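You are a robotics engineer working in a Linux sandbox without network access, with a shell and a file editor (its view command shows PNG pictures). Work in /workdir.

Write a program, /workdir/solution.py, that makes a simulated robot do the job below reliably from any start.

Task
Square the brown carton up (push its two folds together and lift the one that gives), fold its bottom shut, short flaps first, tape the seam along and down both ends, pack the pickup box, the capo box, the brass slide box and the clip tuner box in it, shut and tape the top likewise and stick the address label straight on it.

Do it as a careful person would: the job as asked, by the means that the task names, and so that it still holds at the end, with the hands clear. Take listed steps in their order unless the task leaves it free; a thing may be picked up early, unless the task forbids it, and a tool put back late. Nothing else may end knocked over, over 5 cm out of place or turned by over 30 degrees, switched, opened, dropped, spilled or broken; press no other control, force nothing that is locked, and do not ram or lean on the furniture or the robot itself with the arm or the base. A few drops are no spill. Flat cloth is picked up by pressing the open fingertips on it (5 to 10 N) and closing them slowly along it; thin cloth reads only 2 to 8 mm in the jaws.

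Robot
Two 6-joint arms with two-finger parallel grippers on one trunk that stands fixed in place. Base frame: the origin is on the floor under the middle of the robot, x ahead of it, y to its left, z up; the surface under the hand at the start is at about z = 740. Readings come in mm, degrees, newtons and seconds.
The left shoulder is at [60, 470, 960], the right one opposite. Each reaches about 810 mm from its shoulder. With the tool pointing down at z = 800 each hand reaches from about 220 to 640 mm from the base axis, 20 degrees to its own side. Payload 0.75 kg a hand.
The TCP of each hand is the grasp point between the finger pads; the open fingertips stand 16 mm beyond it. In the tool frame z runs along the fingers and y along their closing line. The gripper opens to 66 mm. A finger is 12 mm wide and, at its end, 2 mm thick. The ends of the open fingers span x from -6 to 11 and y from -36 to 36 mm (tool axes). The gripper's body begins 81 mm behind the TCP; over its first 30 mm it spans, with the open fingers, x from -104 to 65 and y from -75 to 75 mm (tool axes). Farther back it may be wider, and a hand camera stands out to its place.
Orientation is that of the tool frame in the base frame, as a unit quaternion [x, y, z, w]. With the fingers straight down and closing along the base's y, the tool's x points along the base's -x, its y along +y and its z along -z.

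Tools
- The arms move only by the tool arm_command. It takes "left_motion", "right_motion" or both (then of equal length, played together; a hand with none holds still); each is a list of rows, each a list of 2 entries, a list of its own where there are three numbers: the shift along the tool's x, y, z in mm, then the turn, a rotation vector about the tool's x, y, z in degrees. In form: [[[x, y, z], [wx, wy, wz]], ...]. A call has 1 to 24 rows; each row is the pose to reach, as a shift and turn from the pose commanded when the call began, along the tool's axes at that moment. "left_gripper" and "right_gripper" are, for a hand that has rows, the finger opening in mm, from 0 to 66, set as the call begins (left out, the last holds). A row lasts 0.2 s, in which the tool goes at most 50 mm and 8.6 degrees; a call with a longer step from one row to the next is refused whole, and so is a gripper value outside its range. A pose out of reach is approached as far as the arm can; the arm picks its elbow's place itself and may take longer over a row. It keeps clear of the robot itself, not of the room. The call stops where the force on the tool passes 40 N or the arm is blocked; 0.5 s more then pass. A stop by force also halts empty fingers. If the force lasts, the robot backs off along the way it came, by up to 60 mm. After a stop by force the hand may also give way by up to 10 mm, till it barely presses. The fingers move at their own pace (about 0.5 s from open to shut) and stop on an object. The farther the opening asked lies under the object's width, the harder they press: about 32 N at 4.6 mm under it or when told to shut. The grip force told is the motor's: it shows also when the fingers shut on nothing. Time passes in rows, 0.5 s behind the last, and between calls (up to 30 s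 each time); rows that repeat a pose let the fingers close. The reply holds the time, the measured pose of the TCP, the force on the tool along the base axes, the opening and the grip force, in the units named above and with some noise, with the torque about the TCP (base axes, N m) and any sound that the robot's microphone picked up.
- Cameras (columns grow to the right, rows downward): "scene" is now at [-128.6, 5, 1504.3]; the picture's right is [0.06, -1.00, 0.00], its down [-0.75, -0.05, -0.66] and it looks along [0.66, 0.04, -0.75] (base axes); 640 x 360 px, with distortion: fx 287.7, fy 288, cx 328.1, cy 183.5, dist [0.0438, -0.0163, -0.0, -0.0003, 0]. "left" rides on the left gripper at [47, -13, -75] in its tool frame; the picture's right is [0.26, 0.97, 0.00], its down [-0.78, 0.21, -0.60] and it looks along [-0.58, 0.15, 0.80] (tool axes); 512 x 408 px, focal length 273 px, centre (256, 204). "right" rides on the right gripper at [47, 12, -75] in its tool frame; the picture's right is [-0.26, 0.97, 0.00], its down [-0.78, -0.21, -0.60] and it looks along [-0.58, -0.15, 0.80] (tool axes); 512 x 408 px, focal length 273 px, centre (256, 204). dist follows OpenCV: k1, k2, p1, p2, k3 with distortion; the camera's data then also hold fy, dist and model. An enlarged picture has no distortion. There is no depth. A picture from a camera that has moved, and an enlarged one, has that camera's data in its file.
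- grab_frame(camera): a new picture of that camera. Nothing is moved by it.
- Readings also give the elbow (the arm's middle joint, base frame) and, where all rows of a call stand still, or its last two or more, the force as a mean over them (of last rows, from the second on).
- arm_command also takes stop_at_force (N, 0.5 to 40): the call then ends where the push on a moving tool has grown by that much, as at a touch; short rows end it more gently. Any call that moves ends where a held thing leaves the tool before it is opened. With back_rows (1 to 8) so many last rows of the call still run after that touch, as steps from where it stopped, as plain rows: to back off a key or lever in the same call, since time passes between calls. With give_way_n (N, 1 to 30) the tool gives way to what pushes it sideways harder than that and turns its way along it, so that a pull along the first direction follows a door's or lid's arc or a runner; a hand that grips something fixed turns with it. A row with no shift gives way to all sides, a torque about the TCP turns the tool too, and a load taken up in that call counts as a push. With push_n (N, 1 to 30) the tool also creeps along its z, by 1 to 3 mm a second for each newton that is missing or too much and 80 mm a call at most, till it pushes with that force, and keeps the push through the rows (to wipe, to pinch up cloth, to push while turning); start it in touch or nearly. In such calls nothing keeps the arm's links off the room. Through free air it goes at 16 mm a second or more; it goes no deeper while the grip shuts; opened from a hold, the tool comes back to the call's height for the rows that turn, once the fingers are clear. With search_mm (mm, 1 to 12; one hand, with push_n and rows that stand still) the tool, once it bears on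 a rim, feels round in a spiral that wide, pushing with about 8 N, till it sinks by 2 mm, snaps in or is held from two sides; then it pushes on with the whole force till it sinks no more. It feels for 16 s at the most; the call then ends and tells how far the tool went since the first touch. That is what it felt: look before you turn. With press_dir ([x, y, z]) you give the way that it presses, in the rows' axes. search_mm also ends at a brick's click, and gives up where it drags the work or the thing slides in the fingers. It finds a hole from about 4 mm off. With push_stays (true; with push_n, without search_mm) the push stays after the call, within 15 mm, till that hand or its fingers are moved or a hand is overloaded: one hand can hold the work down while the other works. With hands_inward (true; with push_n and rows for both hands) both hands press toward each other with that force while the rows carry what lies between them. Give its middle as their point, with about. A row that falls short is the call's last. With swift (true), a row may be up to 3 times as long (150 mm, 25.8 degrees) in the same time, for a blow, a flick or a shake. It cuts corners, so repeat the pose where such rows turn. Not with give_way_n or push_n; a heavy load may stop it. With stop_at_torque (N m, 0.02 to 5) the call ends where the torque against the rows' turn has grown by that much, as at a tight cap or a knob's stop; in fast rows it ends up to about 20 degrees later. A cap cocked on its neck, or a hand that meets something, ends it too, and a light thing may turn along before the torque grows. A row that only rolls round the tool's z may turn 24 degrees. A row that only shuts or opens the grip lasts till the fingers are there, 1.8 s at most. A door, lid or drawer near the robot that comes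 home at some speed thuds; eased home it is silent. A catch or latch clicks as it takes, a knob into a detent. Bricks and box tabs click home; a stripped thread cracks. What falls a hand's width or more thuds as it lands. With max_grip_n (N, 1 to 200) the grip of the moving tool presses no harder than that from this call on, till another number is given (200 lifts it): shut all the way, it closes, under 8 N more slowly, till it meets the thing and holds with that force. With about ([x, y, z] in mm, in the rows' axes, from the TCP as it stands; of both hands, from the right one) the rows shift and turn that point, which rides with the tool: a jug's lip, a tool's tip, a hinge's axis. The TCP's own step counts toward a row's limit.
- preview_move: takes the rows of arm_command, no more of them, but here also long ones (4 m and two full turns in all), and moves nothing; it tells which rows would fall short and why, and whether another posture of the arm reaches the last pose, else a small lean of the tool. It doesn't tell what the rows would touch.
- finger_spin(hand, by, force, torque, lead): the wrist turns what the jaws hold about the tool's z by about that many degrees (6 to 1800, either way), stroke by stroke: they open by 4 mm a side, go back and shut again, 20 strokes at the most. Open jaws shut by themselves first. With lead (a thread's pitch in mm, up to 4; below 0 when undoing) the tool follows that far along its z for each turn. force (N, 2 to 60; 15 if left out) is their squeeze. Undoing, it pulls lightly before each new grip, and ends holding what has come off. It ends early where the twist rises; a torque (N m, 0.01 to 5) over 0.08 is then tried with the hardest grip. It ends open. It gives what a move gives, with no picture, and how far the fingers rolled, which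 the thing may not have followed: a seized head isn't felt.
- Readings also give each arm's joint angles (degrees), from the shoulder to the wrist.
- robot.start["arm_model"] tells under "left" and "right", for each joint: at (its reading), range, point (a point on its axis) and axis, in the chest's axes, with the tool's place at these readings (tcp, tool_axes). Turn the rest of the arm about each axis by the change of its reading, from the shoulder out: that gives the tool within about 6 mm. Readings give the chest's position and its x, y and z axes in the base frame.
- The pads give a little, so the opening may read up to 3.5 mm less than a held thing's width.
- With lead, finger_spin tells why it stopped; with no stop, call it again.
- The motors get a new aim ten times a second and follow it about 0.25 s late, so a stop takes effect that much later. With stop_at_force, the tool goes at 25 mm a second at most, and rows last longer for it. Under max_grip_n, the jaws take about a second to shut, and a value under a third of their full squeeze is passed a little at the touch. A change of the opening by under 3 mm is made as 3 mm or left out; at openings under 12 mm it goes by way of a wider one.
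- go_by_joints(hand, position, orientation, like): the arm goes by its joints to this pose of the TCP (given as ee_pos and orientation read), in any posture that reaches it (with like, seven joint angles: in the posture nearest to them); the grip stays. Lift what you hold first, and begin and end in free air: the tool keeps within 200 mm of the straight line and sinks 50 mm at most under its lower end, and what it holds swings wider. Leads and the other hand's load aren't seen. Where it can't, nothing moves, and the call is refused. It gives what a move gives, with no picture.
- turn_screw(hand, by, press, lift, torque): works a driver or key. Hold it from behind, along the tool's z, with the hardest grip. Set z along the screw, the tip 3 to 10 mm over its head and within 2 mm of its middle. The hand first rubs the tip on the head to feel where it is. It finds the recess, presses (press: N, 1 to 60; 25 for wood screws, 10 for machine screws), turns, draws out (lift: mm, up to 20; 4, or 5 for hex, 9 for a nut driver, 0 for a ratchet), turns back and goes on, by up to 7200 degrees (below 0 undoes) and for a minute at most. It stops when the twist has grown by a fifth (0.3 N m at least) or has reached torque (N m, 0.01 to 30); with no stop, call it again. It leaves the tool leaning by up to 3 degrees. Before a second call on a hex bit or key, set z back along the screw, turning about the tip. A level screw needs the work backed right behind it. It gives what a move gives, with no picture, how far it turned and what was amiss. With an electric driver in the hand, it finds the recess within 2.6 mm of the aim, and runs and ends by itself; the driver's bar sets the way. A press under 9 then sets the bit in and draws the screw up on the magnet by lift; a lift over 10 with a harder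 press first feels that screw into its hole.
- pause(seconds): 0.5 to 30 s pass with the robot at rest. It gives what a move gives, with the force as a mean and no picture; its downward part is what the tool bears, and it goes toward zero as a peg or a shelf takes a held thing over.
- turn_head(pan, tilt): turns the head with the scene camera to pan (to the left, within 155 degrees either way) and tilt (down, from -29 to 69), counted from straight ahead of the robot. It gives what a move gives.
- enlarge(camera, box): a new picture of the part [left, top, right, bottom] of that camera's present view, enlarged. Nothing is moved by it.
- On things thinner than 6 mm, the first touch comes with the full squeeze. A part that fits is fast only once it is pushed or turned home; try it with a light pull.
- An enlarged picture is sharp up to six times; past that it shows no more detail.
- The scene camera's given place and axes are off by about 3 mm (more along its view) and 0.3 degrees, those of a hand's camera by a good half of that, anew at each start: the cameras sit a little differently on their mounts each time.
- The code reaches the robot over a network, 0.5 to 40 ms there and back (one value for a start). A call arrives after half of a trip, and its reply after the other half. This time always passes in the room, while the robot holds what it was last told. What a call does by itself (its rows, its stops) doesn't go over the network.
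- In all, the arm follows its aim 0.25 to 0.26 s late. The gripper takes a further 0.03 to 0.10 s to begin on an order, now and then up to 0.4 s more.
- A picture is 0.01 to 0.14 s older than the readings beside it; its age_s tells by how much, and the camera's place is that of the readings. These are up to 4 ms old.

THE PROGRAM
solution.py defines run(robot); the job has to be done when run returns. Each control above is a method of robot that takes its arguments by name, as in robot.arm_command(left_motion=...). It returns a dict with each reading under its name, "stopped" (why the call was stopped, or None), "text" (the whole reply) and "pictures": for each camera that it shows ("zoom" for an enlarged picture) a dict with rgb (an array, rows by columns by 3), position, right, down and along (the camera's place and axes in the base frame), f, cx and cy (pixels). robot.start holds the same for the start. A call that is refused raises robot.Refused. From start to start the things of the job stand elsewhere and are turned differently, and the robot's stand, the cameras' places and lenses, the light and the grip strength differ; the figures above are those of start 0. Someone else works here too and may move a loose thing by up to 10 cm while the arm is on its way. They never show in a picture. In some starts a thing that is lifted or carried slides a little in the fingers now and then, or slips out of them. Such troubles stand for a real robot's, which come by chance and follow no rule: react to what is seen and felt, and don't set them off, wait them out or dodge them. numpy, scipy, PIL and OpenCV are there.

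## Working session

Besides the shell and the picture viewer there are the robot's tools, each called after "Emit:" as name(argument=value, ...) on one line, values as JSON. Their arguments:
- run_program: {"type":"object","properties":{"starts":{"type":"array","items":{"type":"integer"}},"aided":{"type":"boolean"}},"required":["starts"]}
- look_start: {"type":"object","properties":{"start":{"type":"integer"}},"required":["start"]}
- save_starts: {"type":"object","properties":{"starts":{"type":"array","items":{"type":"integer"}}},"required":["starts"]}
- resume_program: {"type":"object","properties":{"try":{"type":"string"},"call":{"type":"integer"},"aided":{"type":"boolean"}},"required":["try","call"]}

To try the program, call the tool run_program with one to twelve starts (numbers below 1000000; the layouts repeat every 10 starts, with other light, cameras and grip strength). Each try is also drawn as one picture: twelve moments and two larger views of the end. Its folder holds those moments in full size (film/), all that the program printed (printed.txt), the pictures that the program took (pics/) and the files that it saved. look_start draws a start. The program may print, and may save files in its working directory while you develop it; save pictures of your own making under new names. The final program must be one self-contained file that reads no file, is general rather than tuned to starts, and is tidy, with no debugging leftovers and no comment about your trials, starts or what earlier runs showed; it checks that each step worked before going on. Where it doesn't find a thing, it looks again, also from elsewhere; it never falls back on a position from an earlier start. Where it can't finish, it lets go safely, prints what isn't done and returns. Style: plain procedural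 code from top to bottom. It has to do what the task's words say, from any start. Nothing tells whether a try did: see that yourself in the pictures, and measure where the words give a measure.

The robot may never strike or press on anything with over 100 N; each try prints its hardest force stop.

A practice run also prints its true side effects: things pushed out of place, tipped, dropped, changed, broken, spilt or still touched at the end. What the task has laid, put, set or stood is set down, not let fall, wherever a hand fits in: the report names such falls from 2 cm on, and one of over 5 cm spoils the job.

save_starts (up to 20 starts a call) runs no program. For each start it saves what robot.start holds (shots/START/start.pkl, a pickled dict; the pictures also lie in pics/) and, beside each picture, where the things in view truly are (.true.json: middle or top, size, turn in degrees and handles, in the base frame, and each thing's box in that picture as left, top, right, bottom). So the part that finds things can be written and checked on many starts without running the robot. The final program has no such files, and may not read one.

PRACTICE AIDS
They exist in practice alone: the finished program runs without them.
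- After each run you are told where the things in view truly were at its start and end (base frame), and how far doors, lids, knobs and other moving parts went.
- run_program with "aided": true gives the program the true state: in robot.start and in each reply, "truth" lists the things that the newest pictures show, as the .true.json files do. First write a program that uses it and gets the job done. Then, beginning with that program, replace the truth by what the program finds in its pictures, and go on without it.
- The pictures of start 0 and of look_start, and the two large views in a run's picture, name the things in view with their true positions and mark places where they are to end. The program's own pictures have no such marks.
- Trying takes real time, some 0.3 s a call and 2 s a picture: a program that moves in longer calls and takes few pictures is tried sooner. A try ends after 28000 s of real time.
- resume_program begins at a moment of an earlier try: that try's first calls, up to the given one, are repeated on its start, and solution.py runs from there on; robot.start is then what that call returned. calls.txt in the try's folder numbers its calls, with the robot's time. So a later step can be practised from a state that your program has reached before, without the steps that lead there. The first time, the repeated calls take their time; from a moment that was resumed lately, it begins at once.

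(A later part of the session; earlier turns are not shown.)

```bash
cd /workdir; cat src/10_base.py
```

```text
"""Set up the flat carton, pack the four boxes in it, tape it shut and label it.

Lengths are in mm, angles in degrees, forces in N. Poses are 4 x 4 matrices in the base frame.
"""
from types import SimpleNamespace

import cv2
import numpy as np
from scipy.optimize import least_squares, minimize
from scipy.spatial.transform import Rotation

HANDS = ("left", "right")
SIDE = {"left": 1, "right": -1}
TABLE = 740.0
X, Y, UP = np.eye(3)
TIP = np.array([0.0, 0.0, 16.0])

# What the program knows about the robot and the room; filled in by run().
S = SimpleNamespace()


class Failed(Exception):
    """A step could not be done."""


def need(condition, what):
    if not condition:
        raise Failed(what)


# ---------------------------------------------------------------- geometry

def vec(*values):
    return np.array(values, float)


def unit(v):
    return v / np.linalg.norm(v)


def sin(angle):
    return np.sin(np.radians(angle))


def cos(angle):
    return np.cos(np.radians(angle))


def wrap(angle, period=360):
    return (angle + period / 2) % period - period / 2


def heading(angle):
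    return vec(cos(angle), sin(angle), 0)


def bearing(v):
    return np.degrees(np.arctan2(v[1], v[0]))


def turn(axis, angle=1.0):
    """Rotation about a unit axis by an angle, or by a rotation vector alone."""
    return cv2.Rodrigues(np.radians(axis * angle))[0]


def turn_vector(rotation):
    return Rotation.from_matrix(rotation).as_rotvec(degrees=True)


def pose(position, rotation=np.eye(3)):
    result = np.eye(4)
    result[:3, :3], result[:3, 3] = rotation, position
    return result


def place(frame, points):
    return np.asarray(points, float) @ frame[:3, :3].T + frame[:3, 3]


def inverse(frame):
    return pose(-frame[:3, 3] @ frame[:3, :3], frame[:3, :3].T)


def shifted(frame, shift):
    return pose(frame[:3, 3] + shift, frame[:3, :3])


def flat_pose(x, y, yaw, z=TABLE):
    return pose((x, y, z), turn(UP, yaw))


def axes(along, closing):
    """Tool axes from the direction of the fingers and, roughly, their closing line."""
    z = unit(along)
    y = unit(closing - z * (closing @ z))
    return np.column_stack([np.cross(y, z), y, z])


def pointing(yaw, pitch=0.0):
    """Tool axes with the fingers swung up from straight down toward the bearing yaw."""
    return axes(heading(yaw) * sin(pitch) - UP * cos(pitch), heading(yaw + 90))


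def tip_at(point, rotation):
    return pose(point - rotation @ TIP, rotation)


# ---------------------------------------------------------------- model of the arms

UPPER_ARM, FOREARM, WRIST, CRANK = 305.9, 300.0, 199.7, 11.22
LIMITS = vec([-175, -104, 2, -175, -105, -175], [175, 70, 178, 175, 126, 175])
STIFFNESS = vec(80, 250, 250, 60, 100, 20)          # N m per radian
FRICTION = vec(0.28, 0.1, 0.21, 0.09, 0.1, 0.36)    # degrees of lag without load
READ_JOINTS = [0, 1, 3, 4, 5, 6]


def shoulder(hand):
    return vec(60, 470 * SIDE[hand], 960)


def chain(hand, joints):
    """The tool's pose, and each joint's axis and a point on it."""
    s = -SIDE[hand]
    waist = turn(UP, s * joints[0])
    forearm = waist @ turn(Y, joints[1] + joints[2])
    rolled = forearm @ turn(UP, s * joints[3])
    tool = rolled @ turn(Y, joints[4]) @ turn(UP, s * joints[5])
    root = shoulder(hand)
    elbow = root + waist @ turn(Y, joints[1] + CRANK)[:, 2] * UPPER_ARM
    wrist = elbow + forearm[:, 2] * FOREARM
    lines = np.array([s * UP, waist[:, 1], waist[:, 1], s * forearm[:, 2], rolled[:, 1], s * tool[:, 2]])
    return pose(wrist + tool[:, 2] * WRIST, tool), lines, np.array([root, root, elbow, wrist, wrist, wrist])


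def read_pose(hand, joints):
    """The tool's pose as the robot reckons it."""
    return chain(hand, joints)[0]


def tool_pose(hand, joints):
    """The tool's true pose at these true joint angles."""
    return S.base[hand] @ read_pose(hand, joints)


def joints_for(hand, goal, near=None):
    """Joint angles for a pose: those nearest to near, else with the wrist bent down. None if too far."""
    s, goal = -SIDE[hand], inverse(S.base[hand]) @ goal
    wrist = place(goal, -WRIST * UP) - shoulder(hand)
    reach = np.linalg.norm(wrist)
    if not 60 < reach < UPPER_ARM + FOREARM - 3:
        return None
    waist, drop = bearing(wrist), np.degrees(np.arccos(wrist[2] / reach))
    a, b = (np.degrees(np.arccos((m * m + reach * reach - n * n) / (2 * m * reach)))
            for m, n in ((UPPER_ARM, FOREARM), (FOREARM, UPPER_ARM)))
    rest = (turn(UP, waist) @ turn(Y, drop + b)).T @ goal[:3, :3]
    down = vec(s * waist, drop - a - CRANK, a + b + CRANK, s * bearing(rest[:, 2]),
               np.degrees(np.arccos(np.clip(rest[2, 2], -1, 1))), s * bearing((-rest[2, 0], rest[2, 1])))
    if near is None:
        return down
    options = [near + wrap(q - near) for q in (down, down * vec(1, 1, 1, 1, -1, 1) + vec(0, 0, 0, 180, 0, 180))]
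    return min(options, key=lambda q: np.abs(q - near).sum())


def joint_margin(hand, joints):
    """How many degrees a posture is from the joint limits and from a straight wrist or elbow."""
    if joints is None:
        return -99.0
    read = joints - S.offset[hand]
    return min((read - LIMITS[0]).min(), (LIMITS[1] - read).min(), abs(read[4]) - 5, read[2] - 20)


def path_joints(hand, poses):
    """The first posture for a sequence of poses, and the smallest joint margin along it."""
    first = joints = joints_for(hand, poses[0])
    margin = joint_margin(hand, joints)
    for goal in poses[1:]:
        if joints is not None:
            joints = joints_for(hand, goal, joints)
            margin = min(margin, joint_margin(hand, joints))
    return first, margin


def spring_lead(hand, joints, force):
    """How far each joint has to be led to bear its load and the force, and its friction lag."""
    tool, lines, points = chain(hand, joints)

    def torque(point, pull):
        return (lines * np.cross(point - points, pull)).sum(1) / 1000

    own = (torque(points[2], 3.65 * UP) * vec(1, 1, 0, 0, 0, 0) + torque(points[3], 3.74 * UP)
           + torque(place(tool, (-10, 0, 100 - WRIST)), 4.86 * UP))
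    weight, middle = S.load[hand]
    extra = torque(place(tool, middle), weight * UP) + torque(place(tool, S.contact[hand]), force)
    return np.degrees((own + extra) / STIFFNESS), FRICTION + 0.275 * np.degrees(np.abs(2 * own + extra) / STIFFNESS)


# ---------------------------------------------------------------- keeping clear

def hand_points(gap):
    """Points on the outline of the fingers and the gripper's body, in the tool frame."""
    points = [(x, s * (gap / 2 + 2 + 0.4 * back), 16 - back) for s in (1, -1) for back in (0, 12, 25, 45, 65, 86)
              for x in (-4 - 0.36 * back, 7 + 0.21 * back)]
    points += [(x, y, z) for x in (-20, 20) for y in (-75, -38, 0, 38, 75) for z in (-70, -97)]
    points += [(x, y, z) for x, z in ((62, -72), (65, -110), (-60, -88), (-108, -90), (-110, -135), (30, -200),
                                      (-35, -200)) for y in (-30, 0, 30)]
    return np.array(points, float)


def block(frame, size):
    """An obstacle: a box of that size standing on the frame's origin."""
    return frame, np.asarray(size, float)


def clearance(points, blocks):
    """The smallest distance of the points from the blocks, below zero inside one."""
    least = 999.0
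    for frame, size in blocks:
        out = np.abs(place(inverse(frame), points) - UP * size / 2) - size / 2
        least = min(least, (np.linalg.norm(np.maximum(out, 0), axis=1) + np.minimum(out.max(1), 0)).min())
    return least


def arm_points(hand, joints):
    tool, _, points = chain(hand, joints)
    forearm = np.linspace(points[2], points[3], 7) - 35 * UP
    return place(S.base[hand], np.vstack([place(tool, hand_points(S.gap[hand])), place(tool, S.held[hand]), forearm]))


def other(hand):
    return HANDS[hand == "left"]


def room_for(hand, postures):
    """The smallest clearance of the arm in these postures from the room and from the other arm."""
    points = np.vstack([arm_points(hand, joints) for joints in postures])
    partner = arm_points(other(hand), S.joints[other(hand)])
    apart = np.linalg.norm(points[:, None] - partner, axis=2).min()
    return min(clearance(points, S.blocks.values()), apart - 35)


# ---------------------------------------------------------------- moving

def read_joints(hand):
    return np.array(S.reading[hand + "_joint angles"])[READ_JOINTS]


def actual(hand):
    """Where the tool truly is."""
    joints = read_joints(hand)
    read = pose(S.reading[hand + "_ee_pos"], Rotation.from_quat(S.reading[hand + "_orientation"]).as_matrix())
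    return tool_pose(hand, joints + S.offset[hand]) @ inverse(read_pose(hand, joints)) @ read


def aim(hand):
    """Where the tool is meant to be."""
    return tool_pose(hand, S.joints[hand])


def lag(hand):
    """How far the tool is from where it is meant to be."""
    return actual(hand)[:3, 3] - aim(hand)[:3, 3]


def gap_of(hand):
    return S.reading[hand + "_finger_gap"]


def adopt_reading(hand):
    """Carry on from where the arm stands, as the robot does after a stop."""
    S.joints[hand], S.force[hand], S.way[hand] = read_joints(hand) + S.offset[hand], np.zeros(3), np.zeros(6)
    S.sent[hand] = read_pose(hand, read_joints(hand) + spring_lead(hand, S.joints[hand], np.zeros(3))[0])
    S.adrift.add(hand)


def anchor_command(hand):
    """Give the arm an absolute command where it stands, since rows are only relative to the last one."""
    adopt_reading(hand)
    S.reading = S.robot.go_by_joints(hand=hand, position=S.sent[hand][:3, 3].tolist(),
                                     orientation=Rotation.from_matrix(S.sent[hand][:3, :3]).as_quat().tolist(),
                                     like=np.insert(read_joints(hand), 2, 0).tolist())
    S.adrift.discard(hand)


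def commands_for(hand, steps):
    """The poses to command so that the soft arm truly follows these (joints, force) steps."""
    last = S.joints[hand] + spring_lead(hand, S.joints[hand], S.force[hand])[0]
    commands = []
    for joints, force in steps:
        lead, friction = spring_lead(hand, joints, force)
        S.way[hand] = np.clip(S.way[hand] + (joints + lead - last) / 0.15, -1, 1)
        last = joints + lead
        commands.append(read_pose(hand, np.clip(last - S.offset[hand] + S.way[hand] * friction, *LIMITS)))
    return commands


def play(steps, grips, options):
    """Send equally long lists of (joints, force) steps. Returns why they were stopped, or None."""
    commands = {hand: commands_for(hand, steps[hand]) for hand in steps}
    for start in range(0, len(next(iter(steps.values()))), 24):
        request = dict(options)
        for hand in steps:
            rows = [inverse(S.sent[hand]) @ command for command in commands[hand][start:start + 24]]
            request[hand + "_motion"] = [[row[:3, 3].tolist(), turn_vector(row[:3, :3]).tolist()] for row in rows]
            if hand in grips:
                request[hand + "_gripper"] = S.gap[hand] = float(grips[hand])
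        S.reading = S.robot.arm_command(**request)
        S.heard += S.reading.get("heard") or ""
        stopped = S.reading["stopped"] or next((key for key in S.reading if "out of reach" in key), None)
        for hand in steps:
            S.joints[hand], S.force[hand] = steps[hand][start:start + 24][-1]
            S.sent[hand] = commands[hand][start:start + 24][-1]
            if stopped or "push_n" in options:
                adopt_reading(hand)
        if stopped:
            return stopped
    return None


def move(left=None, right=None, step=25.0, swing=6.0, hold=0, grips=None, **options):
    """Move along straight lines through waypoints, each a pose or a pair of pose and force to exert.

    step and swing are the most mm and degrees per row. Returns why the move was stopped, or None.
    """
    grips = grips or {}
    ways = {hand: way for hand, way in zip(HANDS, (left, right)) if way is not None or hand in grips}
    for hand, way in ways.items():
        way = [(aim(hand), S.force[hand])] + ([] if way is None else way if isinstance(way, list) else [way])
        ways[hand] = [point if isinstance(point, tuple) else (point, np.zeros(3)) for point in way]
    steps = {hand: [] for hand in ways}
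    for index in range(max(2, *map(len, ways.values())) - 1):
        legs = {hand: (way[min(index, len(way) - 1)], way[min(index + 1, len(way) - 1)]) for hand, way in ways.items()}
        spins = {hand: turn_vector(b[0][:3, :3] @ a[0][:3, :3].T) for hand, (a, b) in legs.items()}
        count = max(max(np.linalg.norm(b[0][:3, 3] - a[0][:3, 3]) / step, np.linalg.norm(spins[hand]) / swing,
                        np.linalg.norm(b[1] - a[1]) / 3, 1) for hand, (a, b) in legs.items())
        for hand, (a, b) in legs.items():
            for t in np.linspace(0, 1, int(np.ceil(count)) + 1)[1:]:
                goal = pose(a[0][:3, 3] * (1 - t) + b[0][:3, 3] * t, turn(spins[hand], t) @ a[0][:3, :3])
                joints = joints_for(hand, goal, steps[hand][-1][0] if steps[hand] else S.joints[hand])
                need(joints is not None, f"the {hand} hand cannot reach far enough")
                steps[hand].append((joints, a[1] * (1 - t) + b[1] * t))
    return play({hand: rows + rows[-1:] * hold for hand, rows in steps.items()}, grips, options)


def grip(hand, gap, **options):
    move(grips={hand: gap}, hold=3, **options)


def nudge(hand, *shifts, **options):
    """Shift the tool, without force, through these offsets from where it is meant to be."""
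    return move(**{hand: [shifted(aim(hand), shift) for shift in shifts]}, **options)


def push(hand, direction, force, goal=None, **options):
    """Let the tool feel its way in a direction till it pushes with that force, and keep it up on the way to goal."""
    return move(**{hand: goal or aim(hand)}, push_n=force, press_dir=(direction @ S.sent[hand][:3, :3]).tolist(),
                **options)


def sweep(hand, start, end, pace):
    """Postures on the straight line in joint space, close enough together to be rows."""
    coarse = [tool_pose(hand, joints) for joints in np.linspace(start, end, 9)]
    changes = [inverse(a) @ b for a, b in zip(coarse, coarse[1:])]
    count = 8 * max(max(np.linalg.norm(c[:3, 3]) / 36, np.linalg.norm(turn_vector(c[:3, :3])) / 6.5) for c in changes)
    count = int(np.ceil(max(count, np.abs(end - start).max() / 9, 1e-3) / pace))
    return list(np.linspace(start, end, count + 1)[1:])


def raised(hand, joints, height):
    """The posture with the tool that much higher, drawn in toward the shoulder as far as need be."""
    tool = tool_pose(hand, joints)
    inward = unit((shoulder(hand) - place(tool, -WRIST * UP)) * vec(1, 1, 0))
    for pull in range(0, height + 1, 20):
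        higher = joints_for(hand, shifted(tool, UP * height + inward * pull), joints)
        if higher is not None and higher[2] > 30:
            return np.r_[higher[:3], higher[3:] if joint_margin(hand, higher) > 2 else joints[3:]]
    return joints


def travel(hand, goal, gap=None, pace=1.0):
    """Take the arm through free air to a pose or a posture, as high over the things as it has to."""
    end = joints_for(hand, goal) if goal.ndim == 2 else goal
    need(joint_margin(hand, end) > 0, f"the {hand} hand cannot take the pose that it needs")
    if hand in S.adrift:
        anchor_command(hand)
    start = S.joints[hand]
    enough = min(30, room_for(hand, [start]) - 2, room_for(hand, [end]) - 2)
    routes = []
    for first, last in ((0, 0), (0, 70), (70, 0), (70, 70), (0, 180), (180, 0), (70, 180), (180, 70), (180, 180),
                        (300, 300)):
        stops = [start, raised(hand, start, first), raised(hand, end, last), end]
        route = [joints for a, b in zip(stops, stops[1:]) for joints in sweep(hand, a, b, pace)]
        routes.append((room_for(hand, route), route))
        if routes[-1][0] >= enough:
            break
    room, route = max(routes, key=lambda entry: entry[0])
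    need(room >= min(enough, 5), f"there is no free way for the {hand} hand")
    stopped = play({hand: [(joints, np.zeros(3)) for joints in route]}, {} if gap is None else {hand: gap}, {})
    if stopped and np.abs(S.joints[hand] - start).max() > 5:
        return travel(hand, end, pace=pace)
    need(not stopped, f"the {hand} arm was stopped on its way: {stopped}")


def park(*hands):
    """Take hands out of the head camera's view of the table."""
    for hand in hands:
        travel(hand, pose((270, 500 * SIDE[hand], 1100), pointing(0)))
```

```bash
cd /workdir; cat src/45_carton.py src/60_square.py
```

```text
# ---------------------------------------------------------------- seeing the carton

LENGTH, WIDTH, FLAP, TUBE = 240.0, 170.0, 85.0, 271.0
# Heights over the table of the flaps' hinges: standing on the open top flaps, and on the taped bottom.
BOTTOM_UP, UPRIGHT = 187.0, 100.0
# The flaps' inward directions in the carton's frame, whose x runs along the seam.
RIGHT, BACK, LEFT, FRONT = range(4)
INWARD = np.array([-X, -Y, X, Y])


def tube_faces(angle):
    """The carton lying on a long wall, its short walls raised by an angle. The origin is in its left fold."""
    x, z = WIDTH * cos(angle), WIDTH * sin(angle) + 6
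    section = vec([-2, 0], [LENGTH + 2, 0], [LENGTH + 2 + x, z], [-2 + x, z])
    return prism(section, -TUBE / 2, TUBE / 2)[..., [0, 2, 1]]


def carton_faces(rim, flaps=(0, 0, 0, 0), skew=0.0):
    """The standing carton: four walls, then its four upper flaps, folded in by these angles."""
    corners = vec([1, 1], [-1, 1], [-1, -1], [1, -1]) * (LENGTH + 4, WIDTH + 4) / 2
    corners[:, 0] += corners[:, 1] * sin(skew)
    walls = prism(corners, 0, rim)[:4]
    hinges = walls[:, [3, 2]] - UP * vec(4, 0, 4, 0)[:, None, None]
    lips = FLAP * (cos(vec(*flaps))[:, None] * UP + sin(vec(*flaps))[:, None] * INWARD)
    return np.vstack([walls, np.hstack([hinges, hinges[:, ::-1] + lips[:, None]])])


def carton_evidence(view):
    """Per pixel: 1 for what must be the carton, -1 for what cannot be it, else 0."""
    masks = colours(view)
    weights = (masks["brown"] | masks["orange"]).astype(np.float32) - (masks["table"] | masks["white"])
    rows, columns = np.indices(weights.shape)
    pixels = project(S.backdrop, on_plane(view, np.dstack([columns, rows]), UP * TABLE)).astype(np.float32)
    doubtful = cv2.remap(S.brown_backdrop, pixels, None, cv2.INTER_NEAREST) > 0
    if S.gun is not None:
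        doubtful |= outline(view, place(S.gun, np.vstack([ROLL, cuboid(vec(90, 70, 54), -25, 15, -27)]))) > 0
    weights[doubtful & (weights > 0)] = 0
    return weights


def note_backdrop():
    """Remember what is brown beside the table and on the leaflet, and find the table's front edge."""
    view = S.backdrop = look(vec(520, 0, TABLE + 60), 900)
    masks = colours(view)
    top = cv2.morphologyEx(masks["table"].astype(np.uint8), cv2.MORPH_OPEN, np.ones((5, 5)))
    points = on_plane(view, np.argwhere(top)[:, ::-1], UP * TABLE)
    points = points[(points[:, 0] < 800) & (np.abs(points[:, 1]) < 700)]
    hull = cv2.convexHull(points[:, :2].astype(np.float32))[:, 0]
    S.table_edge = next(x for x in range(100, 800, 4) if cv2.pointPolygonTest(hull, (x, -50), False) > 0) + 12
    inside = outline(view, [np.c_[hull, np.full(len(hull), TABLE)]])
    inside[outline(view, place(S.blocks["leaflet"][0], cuboid(S.blocks["leaflet"][1] - (0, 0, 8), low=8))) > 0] = 0
    S.brown_backdrop = cv2.dilate(((masks["brown"] | masks["orange"]) & (inside == 0)).astype(np.uint8), np.ones((3, 3)))


def fit_carton(view, faces_for, guesses):
    """The pose and shape value for which the carton's outline fits best, or None if it fits badly."""
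    weights = carton_evidence(view)

    def faces(values):
        return place(flat_pose(*values[:3]), faces_for(values[3]))

    def merit(values):
        return covered(view, faces(values), weights)

    values, score = climb(merit, max(guesses, key=merit), vec(8, 8, 4, 6), 3)
    near = cv2.dilate(outline(view, faces(values)), np.ones((61, 61)))
    quality = score / max(np.count_nonzero((weights > 0) & (near > 0)), 0.4 * outline(view, faces(values)).sum(), 1)
    return (flat_pose(*values[:3]), values[3], quality) if quality > 0.9 else None


def carton_spots(view, height):
    return [points.mean(0) for points in blobs(view, carton_evidence(view) > 0, TABLE + height, 20000)[:1]]


def find_tube(view):
    """The left fold of the lying carton, with x toward the right one, and how far it is opened; or None."""
    guesses = [np.r_[on_plane(view, project(view, np.r_[spot, TABLE]), UP * (TABLE + WIDTH / 2 * sin(angle)))[:2]
                     - heading(yaw)[:2] * (LENGTH + WIDTH * cos(angle)) / 2, yaw, angle]
               for spot in carton_spots(view, 0) for yaw in range(-150, -29, 6) for angle in range(2, 120, 11)]
    return fit_carton(view, tube_faces, guesses) if guesses else None


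def find_standing(view, rim, flaps=(0, 0, 0, 0)):
    """The middle of the standing carton's footprint, with x along the seam, and its skew; or None."""
    guesses = [np.r_[spot + (x, y), yaw, 0] for spot in carton_spots(view, rim / 2 + 30)
               for yaw in range(-165, 15, 12) for x in (-30, 0, 30) for y in (-20, 0, 20)]
    return fit_carton(view, lambda skew: carton_faces(rim, flaps, skew), guesses) if guesses else None


def see_standing(rim, flaps=(0, 0, 0, 0)):
    """The standing carton's frame at the height of its hinges, or None."""
    found = find_standing(look(vec(S.work[0, 3], -40, TABLE + rim / 2 + 40), 480), rim, flaps)
    if found is None:
        return None
    S.blocks["carton"] = block(found[0], (LENGTH + 6, WIDTH + 6, rim + FLAP * cos(min(*flaps, 90)) + 2))
    S.skew = found[1]
    return found[0] @ pose(UP * rim)


# ---------------------------------------------------------------- squaring the carton up

def blend(first, last, share):
    """A pose on the table that is that share of the way from one to another."""
    yaw = bearing(first[:, 0])
    return flat_pose(*(first[:2, 3] * (1 - share) + last[:2, 3] * share), yaw + wrap(bearing(last[:, 0]) - yaw) * share)


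def see_tube():
    found = seek(find_tube, vec(430, 20, TABLE + 60))
    need(found is not None, "the carton was not found")
    fold, angle = found[:2]
    left, right = min(0, WIDTH * cos(angle)), max(0, WIDTH * cos(angle)) + LENGTH
    S.blocks["carton"] = block(fold @ pose(X * (left + right) / 2), (right - left + 4, TUBE, WIDTH * sin(angle) + 7))
    return fold, angle


def at_folds(fold, angle, squeeze=0.0, off=vec(0, 0, 0)):
    """The left fingertips at the crease of the left fold, the right fingers against the fold that is to rise."""
    yaw, u = bearing(fold[:, 0]), fold[:3, 0]
    slant = pointing(yaw + np.interp(angle, (40, 85), (25, 0)), 43 + angle / 32) @ turn(UP, 90)
    left = tip_at(place(fold, vec(-4, 0, 3.5) + off * (-1, 1, 1)), slant)
    over = np.interp(angle, (55, 90), (0, 1))
    right = tip_at(place(fold, vec(LENGTH + 3 + WIDTH * cos(angle) + 9 * over, 0, max(2, WIDTH * sin(angle) - 6)) + off),
                   pointing(yaw + 180, 12 - 27 * over))
    return {"left": (left, u * squeeze), "right": (right, -u * squeeze - UP * 4.5 * over)}


def move_both(stations, **options):
    return move(**{hand: [station[hand] for station in stations] for hand in HANDS}, **options)


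def fingertips(hand):
    return place(actual(hand), TIP)


def felt_angle():
    """How far the tube is opened, told by how far apart the fingertips at its folds are."""
    span = np.linalg.norm(fingertips("left") - place(actual("right"), (-4, 0, 4))) - 2
    return np.degrees(np.arccos(np.clip((span ** 2 - LENGTH ** 2 - WIDTH ** 2) / (2 * LENGTH * WIDTH), -1, 1)))


def on_top_wall(hand, fold, angle, height=0.0, force=0.0):
    """A hand's open fingertips on the lying tube's upper wall, near its own end of it."""
    along, tool = (45, (0, 25)) if hand == "left" else (212, (180, 30))
    point = place(fold, (along + WIDTH * cos(angle), 0, 6 + WIDTH * sin(angle) + height))
    return tip_at(point, pointing(bearing(fold[:, 0]) + tool[0], tool[1])), -UP * force


def fingers_at_folds(fold, angle):
    """Points that the hands take up as they come to the folds."""
    return np.vstack([place(at_folds(fold, angle, off=vec(out, 0, 0))[hand][0], hand_points(gap))
                      for hand, gap in zip(HANDS, (0, 40)) for out in (0, 12)])


def work_zone():
    """Points over the part of the table that the carton needs."""
    return vec(*[(S.work[0, 3] + x, y, TABLE + 20) for x in range(-155, 156, 31) for y in range(-222, 150, 31)])


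def leave_folds(fold, angle, lifted):
    """Let the lifted fold down again and take the hands off."""
    if not S.adrift:
        move_both([at_folds(fold, a, 4) for a in np.linspace(lifted, angle, 5)], step=10)
    away = {hand: (fingertips(hand) - fold[:3, 0] * SIDE[hand] * 14, aim(hand)[:3, :3]) for hand in HANDS}
    move(**{hand: [tip_at(tip + UP * z, rotation) for z in (1, 70)] for hand, (tip, rotation) in away.items()}, step=12)


def open_tube(seen, shift, angle, squeeze, height):
    """Push the folds together, lift the one that gives and bring the tube to where it will be stood up.

    The flat carton only gives when it is pushed at the height of its crease, so that is felt from the table.
    """
    fold = seen @ pose(Y * shift)
    for hand, gap in zip(HANDS, (0, 40)):
        travel(hand, at_folds(fold, angle, off=vec(12, 0, 60))[hand][0], gap)
    if np.linalg.norm(see_tube()[0][:3, 3] - seen[:3, 3]) > 14:
        return None
    stopped = move_both([at_folds(fold, angle, off=vec(12, 0, z)) for z in (15, 3, -5)], step=10, hold=1)
    floor = fingertips("left")[2] - TABLE
    if stopped or floor > 5:
        return leave_folds(fold, angle, angle)
    fold = shifted(fold, UP * (floor + height - 3.5))
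    stopped = move_both([at_folds(fold, angle, off=vec(12, 0, 0))] + [at_folds(fold, angle, force) for force in (2, 6)],
                        step=4, hold=1)
    if stopped or felt_angle() > max(angle + 15, 25):
        return leave_folds(fold, angle, angle)
    lifted = max(40, angle + 10)
    angles = np.linspace(angle, lifted, 12)
    stopped = move_both([at_folds(fold, a, np.interp(a, (15, 40), (squeeze, 8))) for a in angles], step=5, hold=1)
    if stopped or abs(felt_angle() - lifted) > 17:
        return leave_folds(fold, angle, lifted)
    goal = flat_pose(S.work[0, 3], -30, -80) @ pose((-LENGTH / 2, shift, 0))
    stopped = move_both([at_folds(blend(fold, goal, share), lifted * (1 - share) + 94 * share, 8 - 5 * share)
                         for share in np.linspace(0, 1, 12)], step=12, swing=3, hold=1)
    if stopped or abs(felt_angle() - 94) > 12:
        return leave_folds(goal, 40, 94)
    origin = fingertips("left") + goal[:3, 0] * 5 - goal[:3, 1] * shift
    return flat_pose(*origin[:2], -80), felt_angle()


def overbend(fold, angle):
    """Bend the tube's creases well past square, so that they spring back to square."""
    u = fold[:3, 0]
    move(left=[shifted(actual("left"), shift) for shift in (-u * 40 + UP * 20, -u * 60 + UP * 200)], step=30)
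    move(left=[on_top_wall("left", fold, angle, height) for height in (40, 12)], grips={"left": 60})
    move(left=on_top_wall("left", fold, angle, force=6), step=6, hold=1)
    move(right=[shifted(actual("right"), shift) for shift in (u * 25, u * 40 + UP * 60)])
    move(right=[on_top_wall("right", fold, angle, height) for height in (40, 12)], grips={"right": 60})
    move(right=on_top_wall("right", fold, angle, force=5), step=6, hold=1)
    nudge("left", UP * 40, UP * 90 - u * 220, step=30)
    sway_tube(fold, angle, 146)


def sway_tube(fold, start, end):
    """With the right fingers on the upper wall, lean the tube from one angle to another, and let it come back."""
    move(right=[on_top_wall("right", fold, angle, force=4) for angle in np.linspace(start, end, 8)], step=14, hold=1)
    move(right=[on_top_wall("right", fold, angle, force=4) for angle in np.linspace(end, 90, 8)], step=14, hold=1)
    move(right=on_top_wall("right", fold, 90, 50), step=8)


def square_carton():
    pushes = [(14, 2.9), (15, 1.9), (15, 3.9), (16, 2.9)]
    for _ in range(8):
        survey()
        fold, angle = see_tube()
        if abs(angle - 90) < 5:
            return
        if angle > 70:
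            travel("right", on_top_wall("right", fold, angle, 40)[0], 60)
            move(right=[on_top_wall("right", fold, angle, 10), on_top_wall("right", fold, angle, force=5)], step=8)
            sway_tube(fold, angle, 145 if angle < 90 else 35)
            continue
        angle = 2.5 if angle < 6 else angle
        fixed = [S.blocks[name] for name in ("feeder", "roll", "handle", "stand")]
        fingers = {shift: fingers_at_folds(fold @ pose(Y * shift), angle) for shift in (0, -15, 15, -30, 30)}
        shift = max(fingers, key=lambda shift: min(8, clearance(fingers[shift], fixed)))
        clear_zone(np.vstack([fingers[shift], work_zone()]))
        opened = open_tube(fold, shift, angle, *pushes[0])
        pushes = pushes[1:] + pushes[:1]
        if opened is not None:
            overbend(*opened)
    raise Failed("the carton could not be squared up")


def best_way_round(hand, poses):
    """The poses, or all of them rolled by half a turn if that suits the arm better."""
    rolled = [tool @ pose(0, turn(UP, 180)) for tool in poses]
    return max((poses, rolled), key=lambda way: path_joints(hand, way)[1])


def stand_carton():
    """Take the lying tube by its upper bottom flap and stand it, bottom up, at the work place."""
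    for _ in range(3):
        fold, angle = see_tube()
        held = pose((WIDTH * cos(angle) - 45, 24 - TUBE, WIDTH + 4), axes(heading(50), UP))
        lying, standing = fold @ pose((LENGTH / 2, TUBE / 2, 0)), S.work @ pose(-Y * (WIDTH / 2 + 2))
        turned = flat_pose(*place(S.work, 0 * X)[:2], bearing(fold[:, 0])) @ pose(-Y * (WIDTH / 2 + 2))
        way = [lying @ held @ pose(-UP * 65), lying @ held]
        way += [blend(lying, turned, sin(tilt)) @ pose(UP * 12, turn(X, -tilt)) @ held for tilt in range(0, 91, 10)]
        way += [blend(turned, standing, share) @ pose(UP * 12, turn(X, -90)) @ held for share in (0.33, 0.67, 1)]
        way += [standing @ pose(-UP, turn(X, -90)) @ held @ pose(-UP * back) for back in (0, 75)]
        way = best_way_round("left", way)
        travel("left", way[0], 60)
        if np.linalg.norm(see_tube()[0][:3, 3] - fold[:3, 3]) < 12:
            move(left=way[1], step=15)
            grip("left", 0)
            move(left=way[2:-2], step=15, swing=5)
            move(left=way[-2], step=5, hold=1)
            grip("left", 50)
            move(left=way[-1], step=15)
            S.blocks["carton"] = block(S.work, (LENGTH, WIDTH, TUBE))
        park("left")
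        if see_standing(BOTTOM_UP) is not None:
            return
    raise Failed("the carton could not be stood on its top")
```

```bash
cd /workdir; cat src/20_cam.py src/30_see.py src/40_find.py
```

```text
# ---------------------------------------------------------------- cameras

def as_view(picture, from_head=True):
    rotation = Rotation.from_matrix(np.column_stack([picture[k] for k in ("right", "down", "along")])).as_matrix()
    return SimpleNamespace(rgb=np.asarray(picture["rgb"]), frame=pose(picture["position"], rotation),
                           f=picture["f"], centre=vec(picture["cx"], picture["cy"]) - 0.5, from_head=from_head)


def corrected(view, error):
    return SimpleNamespace(**{**vars(view), "frame": error @ view.frame})


def project(view, points):
    local = place(inverse(view.frame), points)
    return view.centre + view.f * local[..., :2] / np.maximum(local[..., 2:], 1)


def on_plane(view, pixels, point, normal=UP):
    """Where the rays through the pixels meet a plane."""
    flat = (np.asarray(pixels, float) - view.centre) / view.f
    rays = flat @ view.frame[:3, :2].T + view.frame[:3, 2]
    origin = view.frame[:3, 3]
    return origin + rays * ((point - origin) @ normal / (rays @ normal))[..., None]


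def look(point, height):
    """An enlarged picture from the head camera that is so many mm high at a point."""
    size = np.array(S.head.rgb.shape[1::-1])
    half = size * min(height * S.head.f / place(inverse(S.head.frame), point)[2] / size[1], 1) / 2
    middle = np.clip(project(S.head, point), half, size - half)
    reply = S.robot.enlarge(camera="scene", box=[int(v) for v in np.r_[middle - half, middle + half]])
    return corrected(as_view(reply["pictures"]["zoom"]), S.head_error)


def camera_error(hand, joints):
    return tool_pose(hand, joints + S.offset[hand]) @ S.mount_error[hand] @ inverse(read_pose(hand, joints))


def hand_look(hand):
    """A picture from a hand's camera, with the place where that camera truly is."""
    view = as_view(S.robot.grab_frame(camera=hand)["pictures"][hand], False)
    return corrected(view, camera_error(hand, read_joints(hand)))


def grey(view):
    return cv2.cvtColor(view.rgb, cv2.COLOR_RGB2GRAY)


def local_contrast(image):
    mean = cv2.GaussianBlur(image.astype(np.float32), (0, 0), 8)
    return np.clip(128 + 200 * (image - mean) / (mean + 10), 0, 255).astype(np.uint8)


# ---------------------------------------------------------------- calibration

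LEAFLET_LEAN = 30
# Places and rolls of a hand's camera, on its own side, from which it looks at the leaflet.
STATIONS = (((430, 50, 1000), 135), ((300, 100, 1150), 180), ((300, 100, 1150), 0), ((300, 300, 980), -90),
            ((430, 330, 1100), 180), ((430, 330, 1100), 90), ((300, 300, 980), 90))


def find_leaflet():
    """The middle of the leaflet: the densest patch of print behind the work."""
    view = look(vec(730, 0, 860), 560)
    corners = cv2.goodFeaturesToTrack(local_contrast(grey(view)), 400, 0.05, 3)[:, 0]
    points = on_plane(view, corners, UP * 870)
    near = np.linalg.norm(points[:, None] - points, axis=2) < 220
    return np.median(points[near[near.sum(1).argmax()]], axis=0)


def match_print(reference, view):
    """Pixels of the same flat print in two pictures, or None."""
    first, second = grey(reference), grey(view)
    sift = cv2.SIFT_create(2000, contrastThreshold=0.02)
    (keys_a, marks_a), (keys_b, marks_b) = sift.detectAndCompute(first, None), sift.detectAndCompute(second, None)
    pairs = [m for m, n in cv2.BFMatcher().knnMatch(marks_b, marks_a, k=2) if m.distance < 0.8 * n.distance]
    here = np.float32([keys_a[m.trainIdx].pt for m in pairs])
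    there = np.float32([keys_b[m.queryIdx].pt for m in pairs])
    corners = cv2.goodFeaturesToTrack(first, 400, 0.03, 6)[:, 0]
    for tolerance in (2.0, 0.6, 0.6):
        mapping, fits = cv2.findHomography(here, there, cv2.RANSAC, tolerance) if len(here) >= 15 else (None, None)
        if mapping is None or fits.sum() < 15:
            return None
        result = here[fits[:, 0] > 0], there[fits[:, 0] > 0]
        warped = cv2.warpPerspective(second, mapping, first.shape[::-1], flags=cv2.WARP_INVERSE_MAP | cv2.INTER_CUBIC)
        moved, found, error = cv2.calcOpticalFlowPyrLK(local_contrast(cv2.GaussianBlur(first, (0, 0), 0.9)),
                                                       local_contrast(warped), corners, None, maxLevel=1)
        good = (found[:, 0] > 0) & (error[:, 0] < 15)
        here, there = corners[good], cv2.perspectiveTransform(moved[None], mapping)[0][good]
    return result if len(result[0]) >= 30 else None


def fit_errors(reference, middle, shots, touches):
    """Find the errors of the head camera and of each arm's mount, joints and camera. Returns the misfit in pixels."""
    spread = np.r_[3, 3, 3, 0.3, 0.3, 0.3, 30, 0.1, 100,
                   [2, 1, 1, 4, 4, 4, 2, 2, 2, 0.2, 0.2, 0.2, 4, 4, 4, 0.5, 0.5, 0.5] * 2]

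    def adopt(values):
        x = values * spread
        S.head_error = pose(reference.frame[:3, 3] + x[:3], turn(x[3:6])) @ pose(-reference.frame[:3, 3])
        for hand, y in zip(HANDS, x[9:].reshape(2, 18)):
            S.joints[hand], S.offset[hand] = S.joints[hand] + y[:6] - S.offset[hand], y[:6]
            S.mount_error[hand] = pose(y[6:9], turn(y[9:12]))
            S.base[hand] = pose(shoulder(hand) + y[12:15], turn(y[15:])) @ pose(-shoulder(hand))
        leaning = turn(UP, x[6]) @ turn(Y, LEAFLET_LEAN + x[7])
        return middle + leaning[:, 0] * x[8], leaning

    def printed(pixels, point, leaning):
        return on_plane(corrected(reference, S.head_error), pixels, point, leaning[:, 0])

    def misfit(values):
        plane = adopt(values)
        errors = [(project(corrected(view, camera_error(hand, joints)), printed(here, *plane)) - there).ravel()
                  * 6 / np.sqrt(len(here)) for hand, joints, view, here, there in shots]
        heights = [place(tool_pose(hand, joints + S.offset[hand]), TIP)[2] - TABLE for hand, joints in touches]
        return np.r_[values, heights, np.concatenate(errors)]

    values = least_squares(misfit, least_squares(misfit, np.zeros(len(spread))).x, loss="soft_l1").x
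    point, leaning = adopt(values)
    centre = printed(np.vstack([shot[3] for shot in shots]), point, leaning).mean(0)
    S.leaflet = flat_pose(*(centre - leaning[:, 2] * (centre[2] - TABLE) / leaning[2, 2])[:2], bearing(leaning[:, 0]))
    return np.linalg.norm(misfit(values)[len(values) + len(touches):]) / 6 / np.sqrt(len(shots))


def shoot_leaflet(hand, reference, middle):
    """Pictures of the leaflet from a hand in several postures, matched with the head camera's."""
    shots = []
    for (x, y, z), roll in STATIONS:
        eye = vec(min(x, middle[0] - 290), y * SIDE[hand] + middle[1] / 2, z)
        camera = pose(eye, axes(middle - eye, -UP) @ turn(UP, roll * SIDE[hand]))
        joints = joints_for(hand, camera @ inverse(S.mount[hand]))
        if joint_margin(hand, joints) > 3 and room_for(hand, [joints]) > 20:
            travel(hand, joints, gap=66)
            view = as_view(S.robot.grab_frame(camera=hand)["pictures"][hand], False)
            matched = match_print(reference, view)
            if matched:
                shots.append((hand, read_joints(hand), view, *matched))
    park(hand)
    return shots


def feel_table(hand):
    """Joint readings at which the fingertips rest on bare spots of the table."""
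    touches = []
    for wish in ((300, 250), (560, 250)):
        view = look(vec(440, 330 * SIDE[hand], TABLE), 520)
        bare = cv2.distanceTransform(colours(view)["table"].astype(np.uint8), cv2.DIST_L2, 3)
        spots = on_plane(view, np.argwhere(bare > 26)[::5, ::-1], UP * TABLE)
        for spot in sorted(spots, key=lambda spot: np.linalg.norm(spot[:2] - vec(1, SIDE[hand]) * wish))[:300]:
            above = tip_at(spot + UP * 110, pointing(0))
            if joint_margin(hand, joints_for(hand, above)) > 3 and room_for(hand, [joints_for(hand, above)]) > 15:
                travel(hand, above, gap=0)
                if not nudge(hand, -UP * 92, step=12):
                    push(hand, -UP, 3, hold=12)
                    touches += [(hand, read_joints(hand))] * bool(abs(place(actual(hand), TIP)[2] - TABLE) < 14)
                move(**{hand: above})
                break
        park(hand)
    return touches


def calibrate():
    """Find how far the arms truly are from their readings, by the leaflet's print and the table's top."""
    S.blocks["things"] = block(flat_pose(600, 0, 0), (900, 1400, 90))
    park(*HANDS)
    S.robot.turn_head(pan=0, tilt=45)
    S.head = as_view(S.robot.grab_frame(camera="scene")["pictures"]["scene"])
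    S.white = white_point(look(vec(480, 0, TABLE), 900))
    for _ in range(3):
        S.head_error = np.eye(4)
        middle = find_leaflet()
        S.blocks["leaflet"] = block(flat_pose(middle[0] + 20, middle[1], 0), (260, 480, 270))
        reference = look(middle, 420)
        shots = [shoot_leaflet(hand, reference, middle) for hand in HANDS]
        if min(map(len, shots)) >= 4 and fit_errors(reference, middle, sum(shots, []), []) < 1.5:
            break
    else:
        raise Failed("the arms could not be calibrated on the leaflet")
    S.blocks["leaflet"] = block(S.leaflet @ pose(0, turn(Y, LEAFLET_LEAN)) @ pose(X * 80), (160, 480, 315))
    fit_errors(reference, middle, sum(shots, []), feel_table("left") + feel_table("right"))
    del S.blocks["things"]

# ---------------------------------------------------------------- colours and outlines

# Ranges of hue (degrees) and saturation, in logarithmic colour ratios with white at zero.
COLOURS = {"table": (-175, -130, 0.16, 0.37), "green": (-165, -128, 0.37, 9), "blue": (115, 160, 0.2, 9),
           "red": (-25, 12, 0.45, 9), "brown": (-80, -38, 0.21, 0.56), "orange": (-68, -45, 0.56, 9),
           "yellow": (-90, -70, 0.6, 9)}


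def colour_ratios(view):
    light = np.log(cv2.GaussianBlur(view.rgb.astype(np.float32), (0, 0), 0.8) + 4)
    return np.dstack([light[..., 0] - light[..., 1], light[..., 2] - light[..., 1], light[..., 1]])


def white_point(view):
    """The colour ratios and brightness that white has in a picture, judged by the green table."""
    ratios = colour_ratios(view)
    return np.median(ratios[(ratios[..., 0] < -0.11) & (ratios[..., 1] < 0)], axis=0) + (0.23, 0.12, 0.84)


def colours(view):
    """A mask for each colour, and for white and dark."""
    ratios = colour_ratios(view) - (S.white if view.from_head else white_point(view))
    hue, strength = np.degrees(np.arctan2(ratios[..., 1], ratios[..., 0])), np.hypot(ratios[..., 0], ratios[..., 1])
    masks = {name: (hue > a) & (hue <= b) & (strength > c) & (strength <= d) for name, (a, b, c, d) in COLOURS.items()}
    masks["white"] = (strength < 0.16) & (ratios[..., 2] > -0.35)
    masks["dark"] = (strength < 0.2) & (ratios[..., 2] < -0.85) & ~masks["table"]
    return masks


def prism(outline, low, high):
    """The faces of a prism over a convex outline with an even number of corners, as quadrangles."""
    bottom, top = (np.c_[outline, np.full(len(outline), z)] for z in (low, high))
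    sides = [[bottom[i - 1], bottom[i], top[i], top[i - 1]] for i in range(len(outline))]
    caps = [ring[[i, i + 1, -i - 2, -i - 1]] for ring in (bottom, top) for i in range(len(outline) // 2 - 1)]
    return np.array(sides + caps)


def cuboid(size, x=0.0, y=0.0, low=0.0):
    return prism(vec([1, 1], [-1, 1], [-1, -1], [1, -1]) * size[:2] / 2 + (x, y), low, low + size[2])


def drum(x, y, radius, low, high):
    angles = np.arange(0, 360, 22.5)
    return prism(np.c_[x + radius * cos(angles), y + radius * sin(angles)], low, high)


def outline(view, faces):
    """The pixels that these faces cover."""
    mask = np.zeros(view.rgb.shape[:2], np.uint8)
    for corners in np.round(project(view, faces) * 16).clip(-1e6, 1e6).astype(np.int32):
        cv2.fillConvexPoly(mask, corners, 1, cv2.LINE_8, 4)
    return mask


def covered(view, faces, weights):
    """The sum of the weights over the pixels that the faces cover."""
    mask = outline(view, faces)
    return cv2.mean(weights, mask)[0] * cv2.countNonZero(mask)


def climb(merit, start, steps, rounds=2):
    """The values near start with the highest merit; steps gives the scale of each."""
    best = np.array(start, float)
    for k in range(rounds):
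        simplex = np.vstack([np.zeros(len(best)), np.eye(len(best)) * (-0.5) ** k])
        found = minimize(lambda x: -merit(best + x * steps), simplex[0], method="Nelder-Mead",
                         options={"initial_simplex": simplex, "xatol": 0.03, "fatol": 1e9, "adaptive": True})
        best = best + found.x * steps
    return best, -found.fun


def blobs(view, mask, height, least):
    """The patches of a mask that cover at least so many mm^2 of a level plane, largest first, as points."""
    mask = cv2.morphologyEx(mask.astype(np.uint8), cv2.MORPH_OPEN, np.ones((2, 2)))
    mask = cv2.morphologyEx(mask, cv2.MORPH_CLOSE, np.ones((5, 5)))
    found = []
    for contour in cv2.findContours(mask, cv2.RETR_EXTERNAL, cv2.CHAIN_APPROX_NONE)[0]:
        points = on_plane(view, contour[:, 0], UP * height)[:, :2].astype(np.float32)
        found.append((cv2.contourArea(points), points))
    return [points for area, points in sorted(found, key=lambda entry: -entry[0]) if area >= least]


def rectangle(points):
    """The middle, length, width and bearing of the smallest rectangle round the points."""
    middle, (a, b), angle = cv2.minAreaRect(points)
    return vec(*middle), max(a, b), min(a, b), angle if a >= b else angle + 90


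# ---------------------------------------------------------------- the things on the table

BOXES = {"pickup": ("blue", vec(95, 54, 36)), "capo": ("red", vec(95, 50, 26)),
         "clip tuner": ("green", vec(68, 52, 30)), "brass slide": ("yellow", vec(72, 34, 34))}
LABEL, LABEL_HEIGHT = vec(114, 76, 0), 815.0
# The tape gun's frame has its origin in the roller, x from the handle to the roller, z along the axle.
ROLL_AT = vec(-106, 59, 0)
ROLL, HANDLE = drum(*ROLL_AT[:2], 54, -24, 24), cuboid(vec(126, 22, 32), -229, 33.6, -16)


def evidence(masks, *names):
    """Per pixel: 1 for these colours, 0 for print and for what may be the robot, -1 for other colours."""
    mine = np.any([masks[name] for name in names], axis=0)
    foreign = np.any([masks[name] for name in COLOURS if name not in names], axis=0)
    return mine.astype(np.float32) - foreign


def fit_lying(view, parts, guesses):
    """The place on the table where parts, each a pair of faces and pixel weights, fit best, and how well."""
    def merit(values):
        return sum(covered(view, place(flat_pose(*values), faces), weights) for faces, weights in parts)

    values, score = climb(merit, max(guesses, key=merit), vec(5, 5, 5))
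    frame = flat_pose(*values)
    seen = sum(covered(view, place(frame, faces), np.maximum(np.abs(weights), 0.2)) for faces, weights in parts)
    return frame, score / max(seen, 1)


def on_table(points, margin=0):
    """Whether a patch lies on the part of the table that is in front of the leaflet or beside it."""
    middle = np.r_[points.mean(0), TABLE]
    ahead, aside, _ = place(inverse(S.leaflet), middle)
    return 150 < middle[0] < 850 and abs(middle[1]) < 680 and (ahead < -margin or abs(aside) > 230 + ahead * 0.25)


def find_box(view, name, floor=TABLE):
    """The pose and size of a box as it lies, on whichever face, or None."""
    colour, size = BOXES[name]
    weights = evidence(colours(view), colour)
    if S.gun is not None:
        weights[outline(view, place(S.gun, np.vstack([ROLL, HANDLE * (1.02, 1, 1.3)]))) > 0] = 0
    found = []
    for points in [points for points in blobs(view, weights > 0, floor + 15, 700) if on_table(points)][:2]:
        hull = cv2.convexHull(points)[:, 0]
        weights[cv2.erode(outline(view, [np.c_[hull, np.full(len(hull), floor + 15)]]), np.ones((5, 5))) > 0] = 1
        guesses = [np.r_[points.mean(0) + (shift, 0), yaw] for yaw in range(0, 180, 15) for shift in (0, -15)]
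        for bonus, lying in ((1.05, size), (1, size[[0, 2, 1]]), (1, size[[1, 2, 0]])):
            faces = cuboid(lying, low=floor - TABLE)
            frame, quality = fit_lying(view, [(faces, weights)], guesses)
            found.append((bonus * covered(view, place(frame, faces), weights), quality, frame, lying))
    _, quality, frame, lying = max(found, key=lambda entry: entry[0], default=(0, 0, None, None))
    return block(shifted(frame, UP * (floor - TABLE)), lying) if quality > 0.6 else None


def find_gun(view):
    """The pose of the tape gun lying on its side, or None."""
    masks = colours(view)
    for points in blobs(view, masks["orange"], TABLE + 30, 4000)[:1]:
        level = pose(UP * 29 - ROLL_AT)
        parts = [(place(level, ROLL), evidence(masks, "orange", "red")), (place(level, HANDLE), evidence(masks, "red"))]
        frame, quality = fit_lying(view, parts, [np.r_[points.mean(0), yaw] for yaw in range(0, 360, 5)])
        if quality > 0.6:
            return frame @ level
    return None


def find_label(view):
    """The middle of the label on its feeder, with x from the free end into the feeder, or None."""
    masks = colours(view)
    for points in blobs(view, masks["white"], LABEL_HEIGHT, 6000):
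        middle, length, width, yaw = rectangle(points)
        if abs(length - LABEL[0]) < 15 and abs(width - LABEL[1]) < 15 and on_table(points, 40):
            weights = np.where(masks["white"], 1, -1).astype(np.float32)
            weights[outline(view, place(flat_pose(*middle, yaw, LABEL_HEIGHT), cuboid(LABEL * 0.88))) > 0] = 1
            frame = fit_lying(view, [(cuboid(LABEL, low=LABEL_HEIGHT - TABLE), weights)], [np.r_[middle, yaw]])[0]
            feeder = cuboid(vec(120, 118, 75), 26)
            body = (~(masks["table"] | masks["white"])).astype(np.float32) - masks["table"]
            frame = max((frame, frame @ flat_pose(0, 0, 180, 0)), key=lambda end: covered(view, place(end, feeder), body))
            return shifted(frame, UP * (LABEL_HEIGHT - TABLE))
    return None


def seek(finder, near=None, height=520):
    """What the finder sees: near a point first, then anywhere on the table, at last from the hands."""
    for point in [near] * (near is not None) + [vec(440, y, TABLE) for y in (0, -360, 360)]:
        found = finder(look(point, height if point is near else 520))
        if found is not None:
            return found
    for hand in [hand for hand in HANDS if hand not in S.busy]:
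        for y in (380, 150):
            travel(hand, pose((330, y * SIDE[hand], 1050), pointing(-SIDE[hand] * 30, 10)), gap=66)
            found = finder(hand_look(hand))
            park(hand)
            if found is not None:
                return found
    return None


def note_gun(frame):
    S.gun = frame
    S.blocks["roll"] = block(frame @ pose(ROLL_AT - UP * 29), (104, 104, 54))
    S.blocks["handle"] = block(frame @ pose((-231, 33.6, -29)), (130, 22, 46))
    S.blocks["roller"] = block(frame @ pose((-25, 15, -29)), (80, 60, 56))


def survey():
    """Find the tape gun, the label and the boxes that are not packed yet."""
    park(*HANDS)
    views = [look(vec(440, y, TABLE), 520) for y in (-360, 360)]

    def locate(name, finder, views):
        found = next((found for found in map(finder, views) if found is not None), None)
        found = seek(finder) if found is None else found
        need(found is not None, f"the {name} was not found")
        return found

    note_gun(locate("tape gun", find_gun, views))
    S.label = locate("label", find_label, views[::-1])
    S.blocks["feeder"] = block(S.label @ pose((24, 0, TABLE - LABEL_HEIGHT)), (124, 118, 75))
    for name in S.unpacked:
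        S.blocks[name] = locate(name + " box", lambda view: find_box(view, name), views)
```

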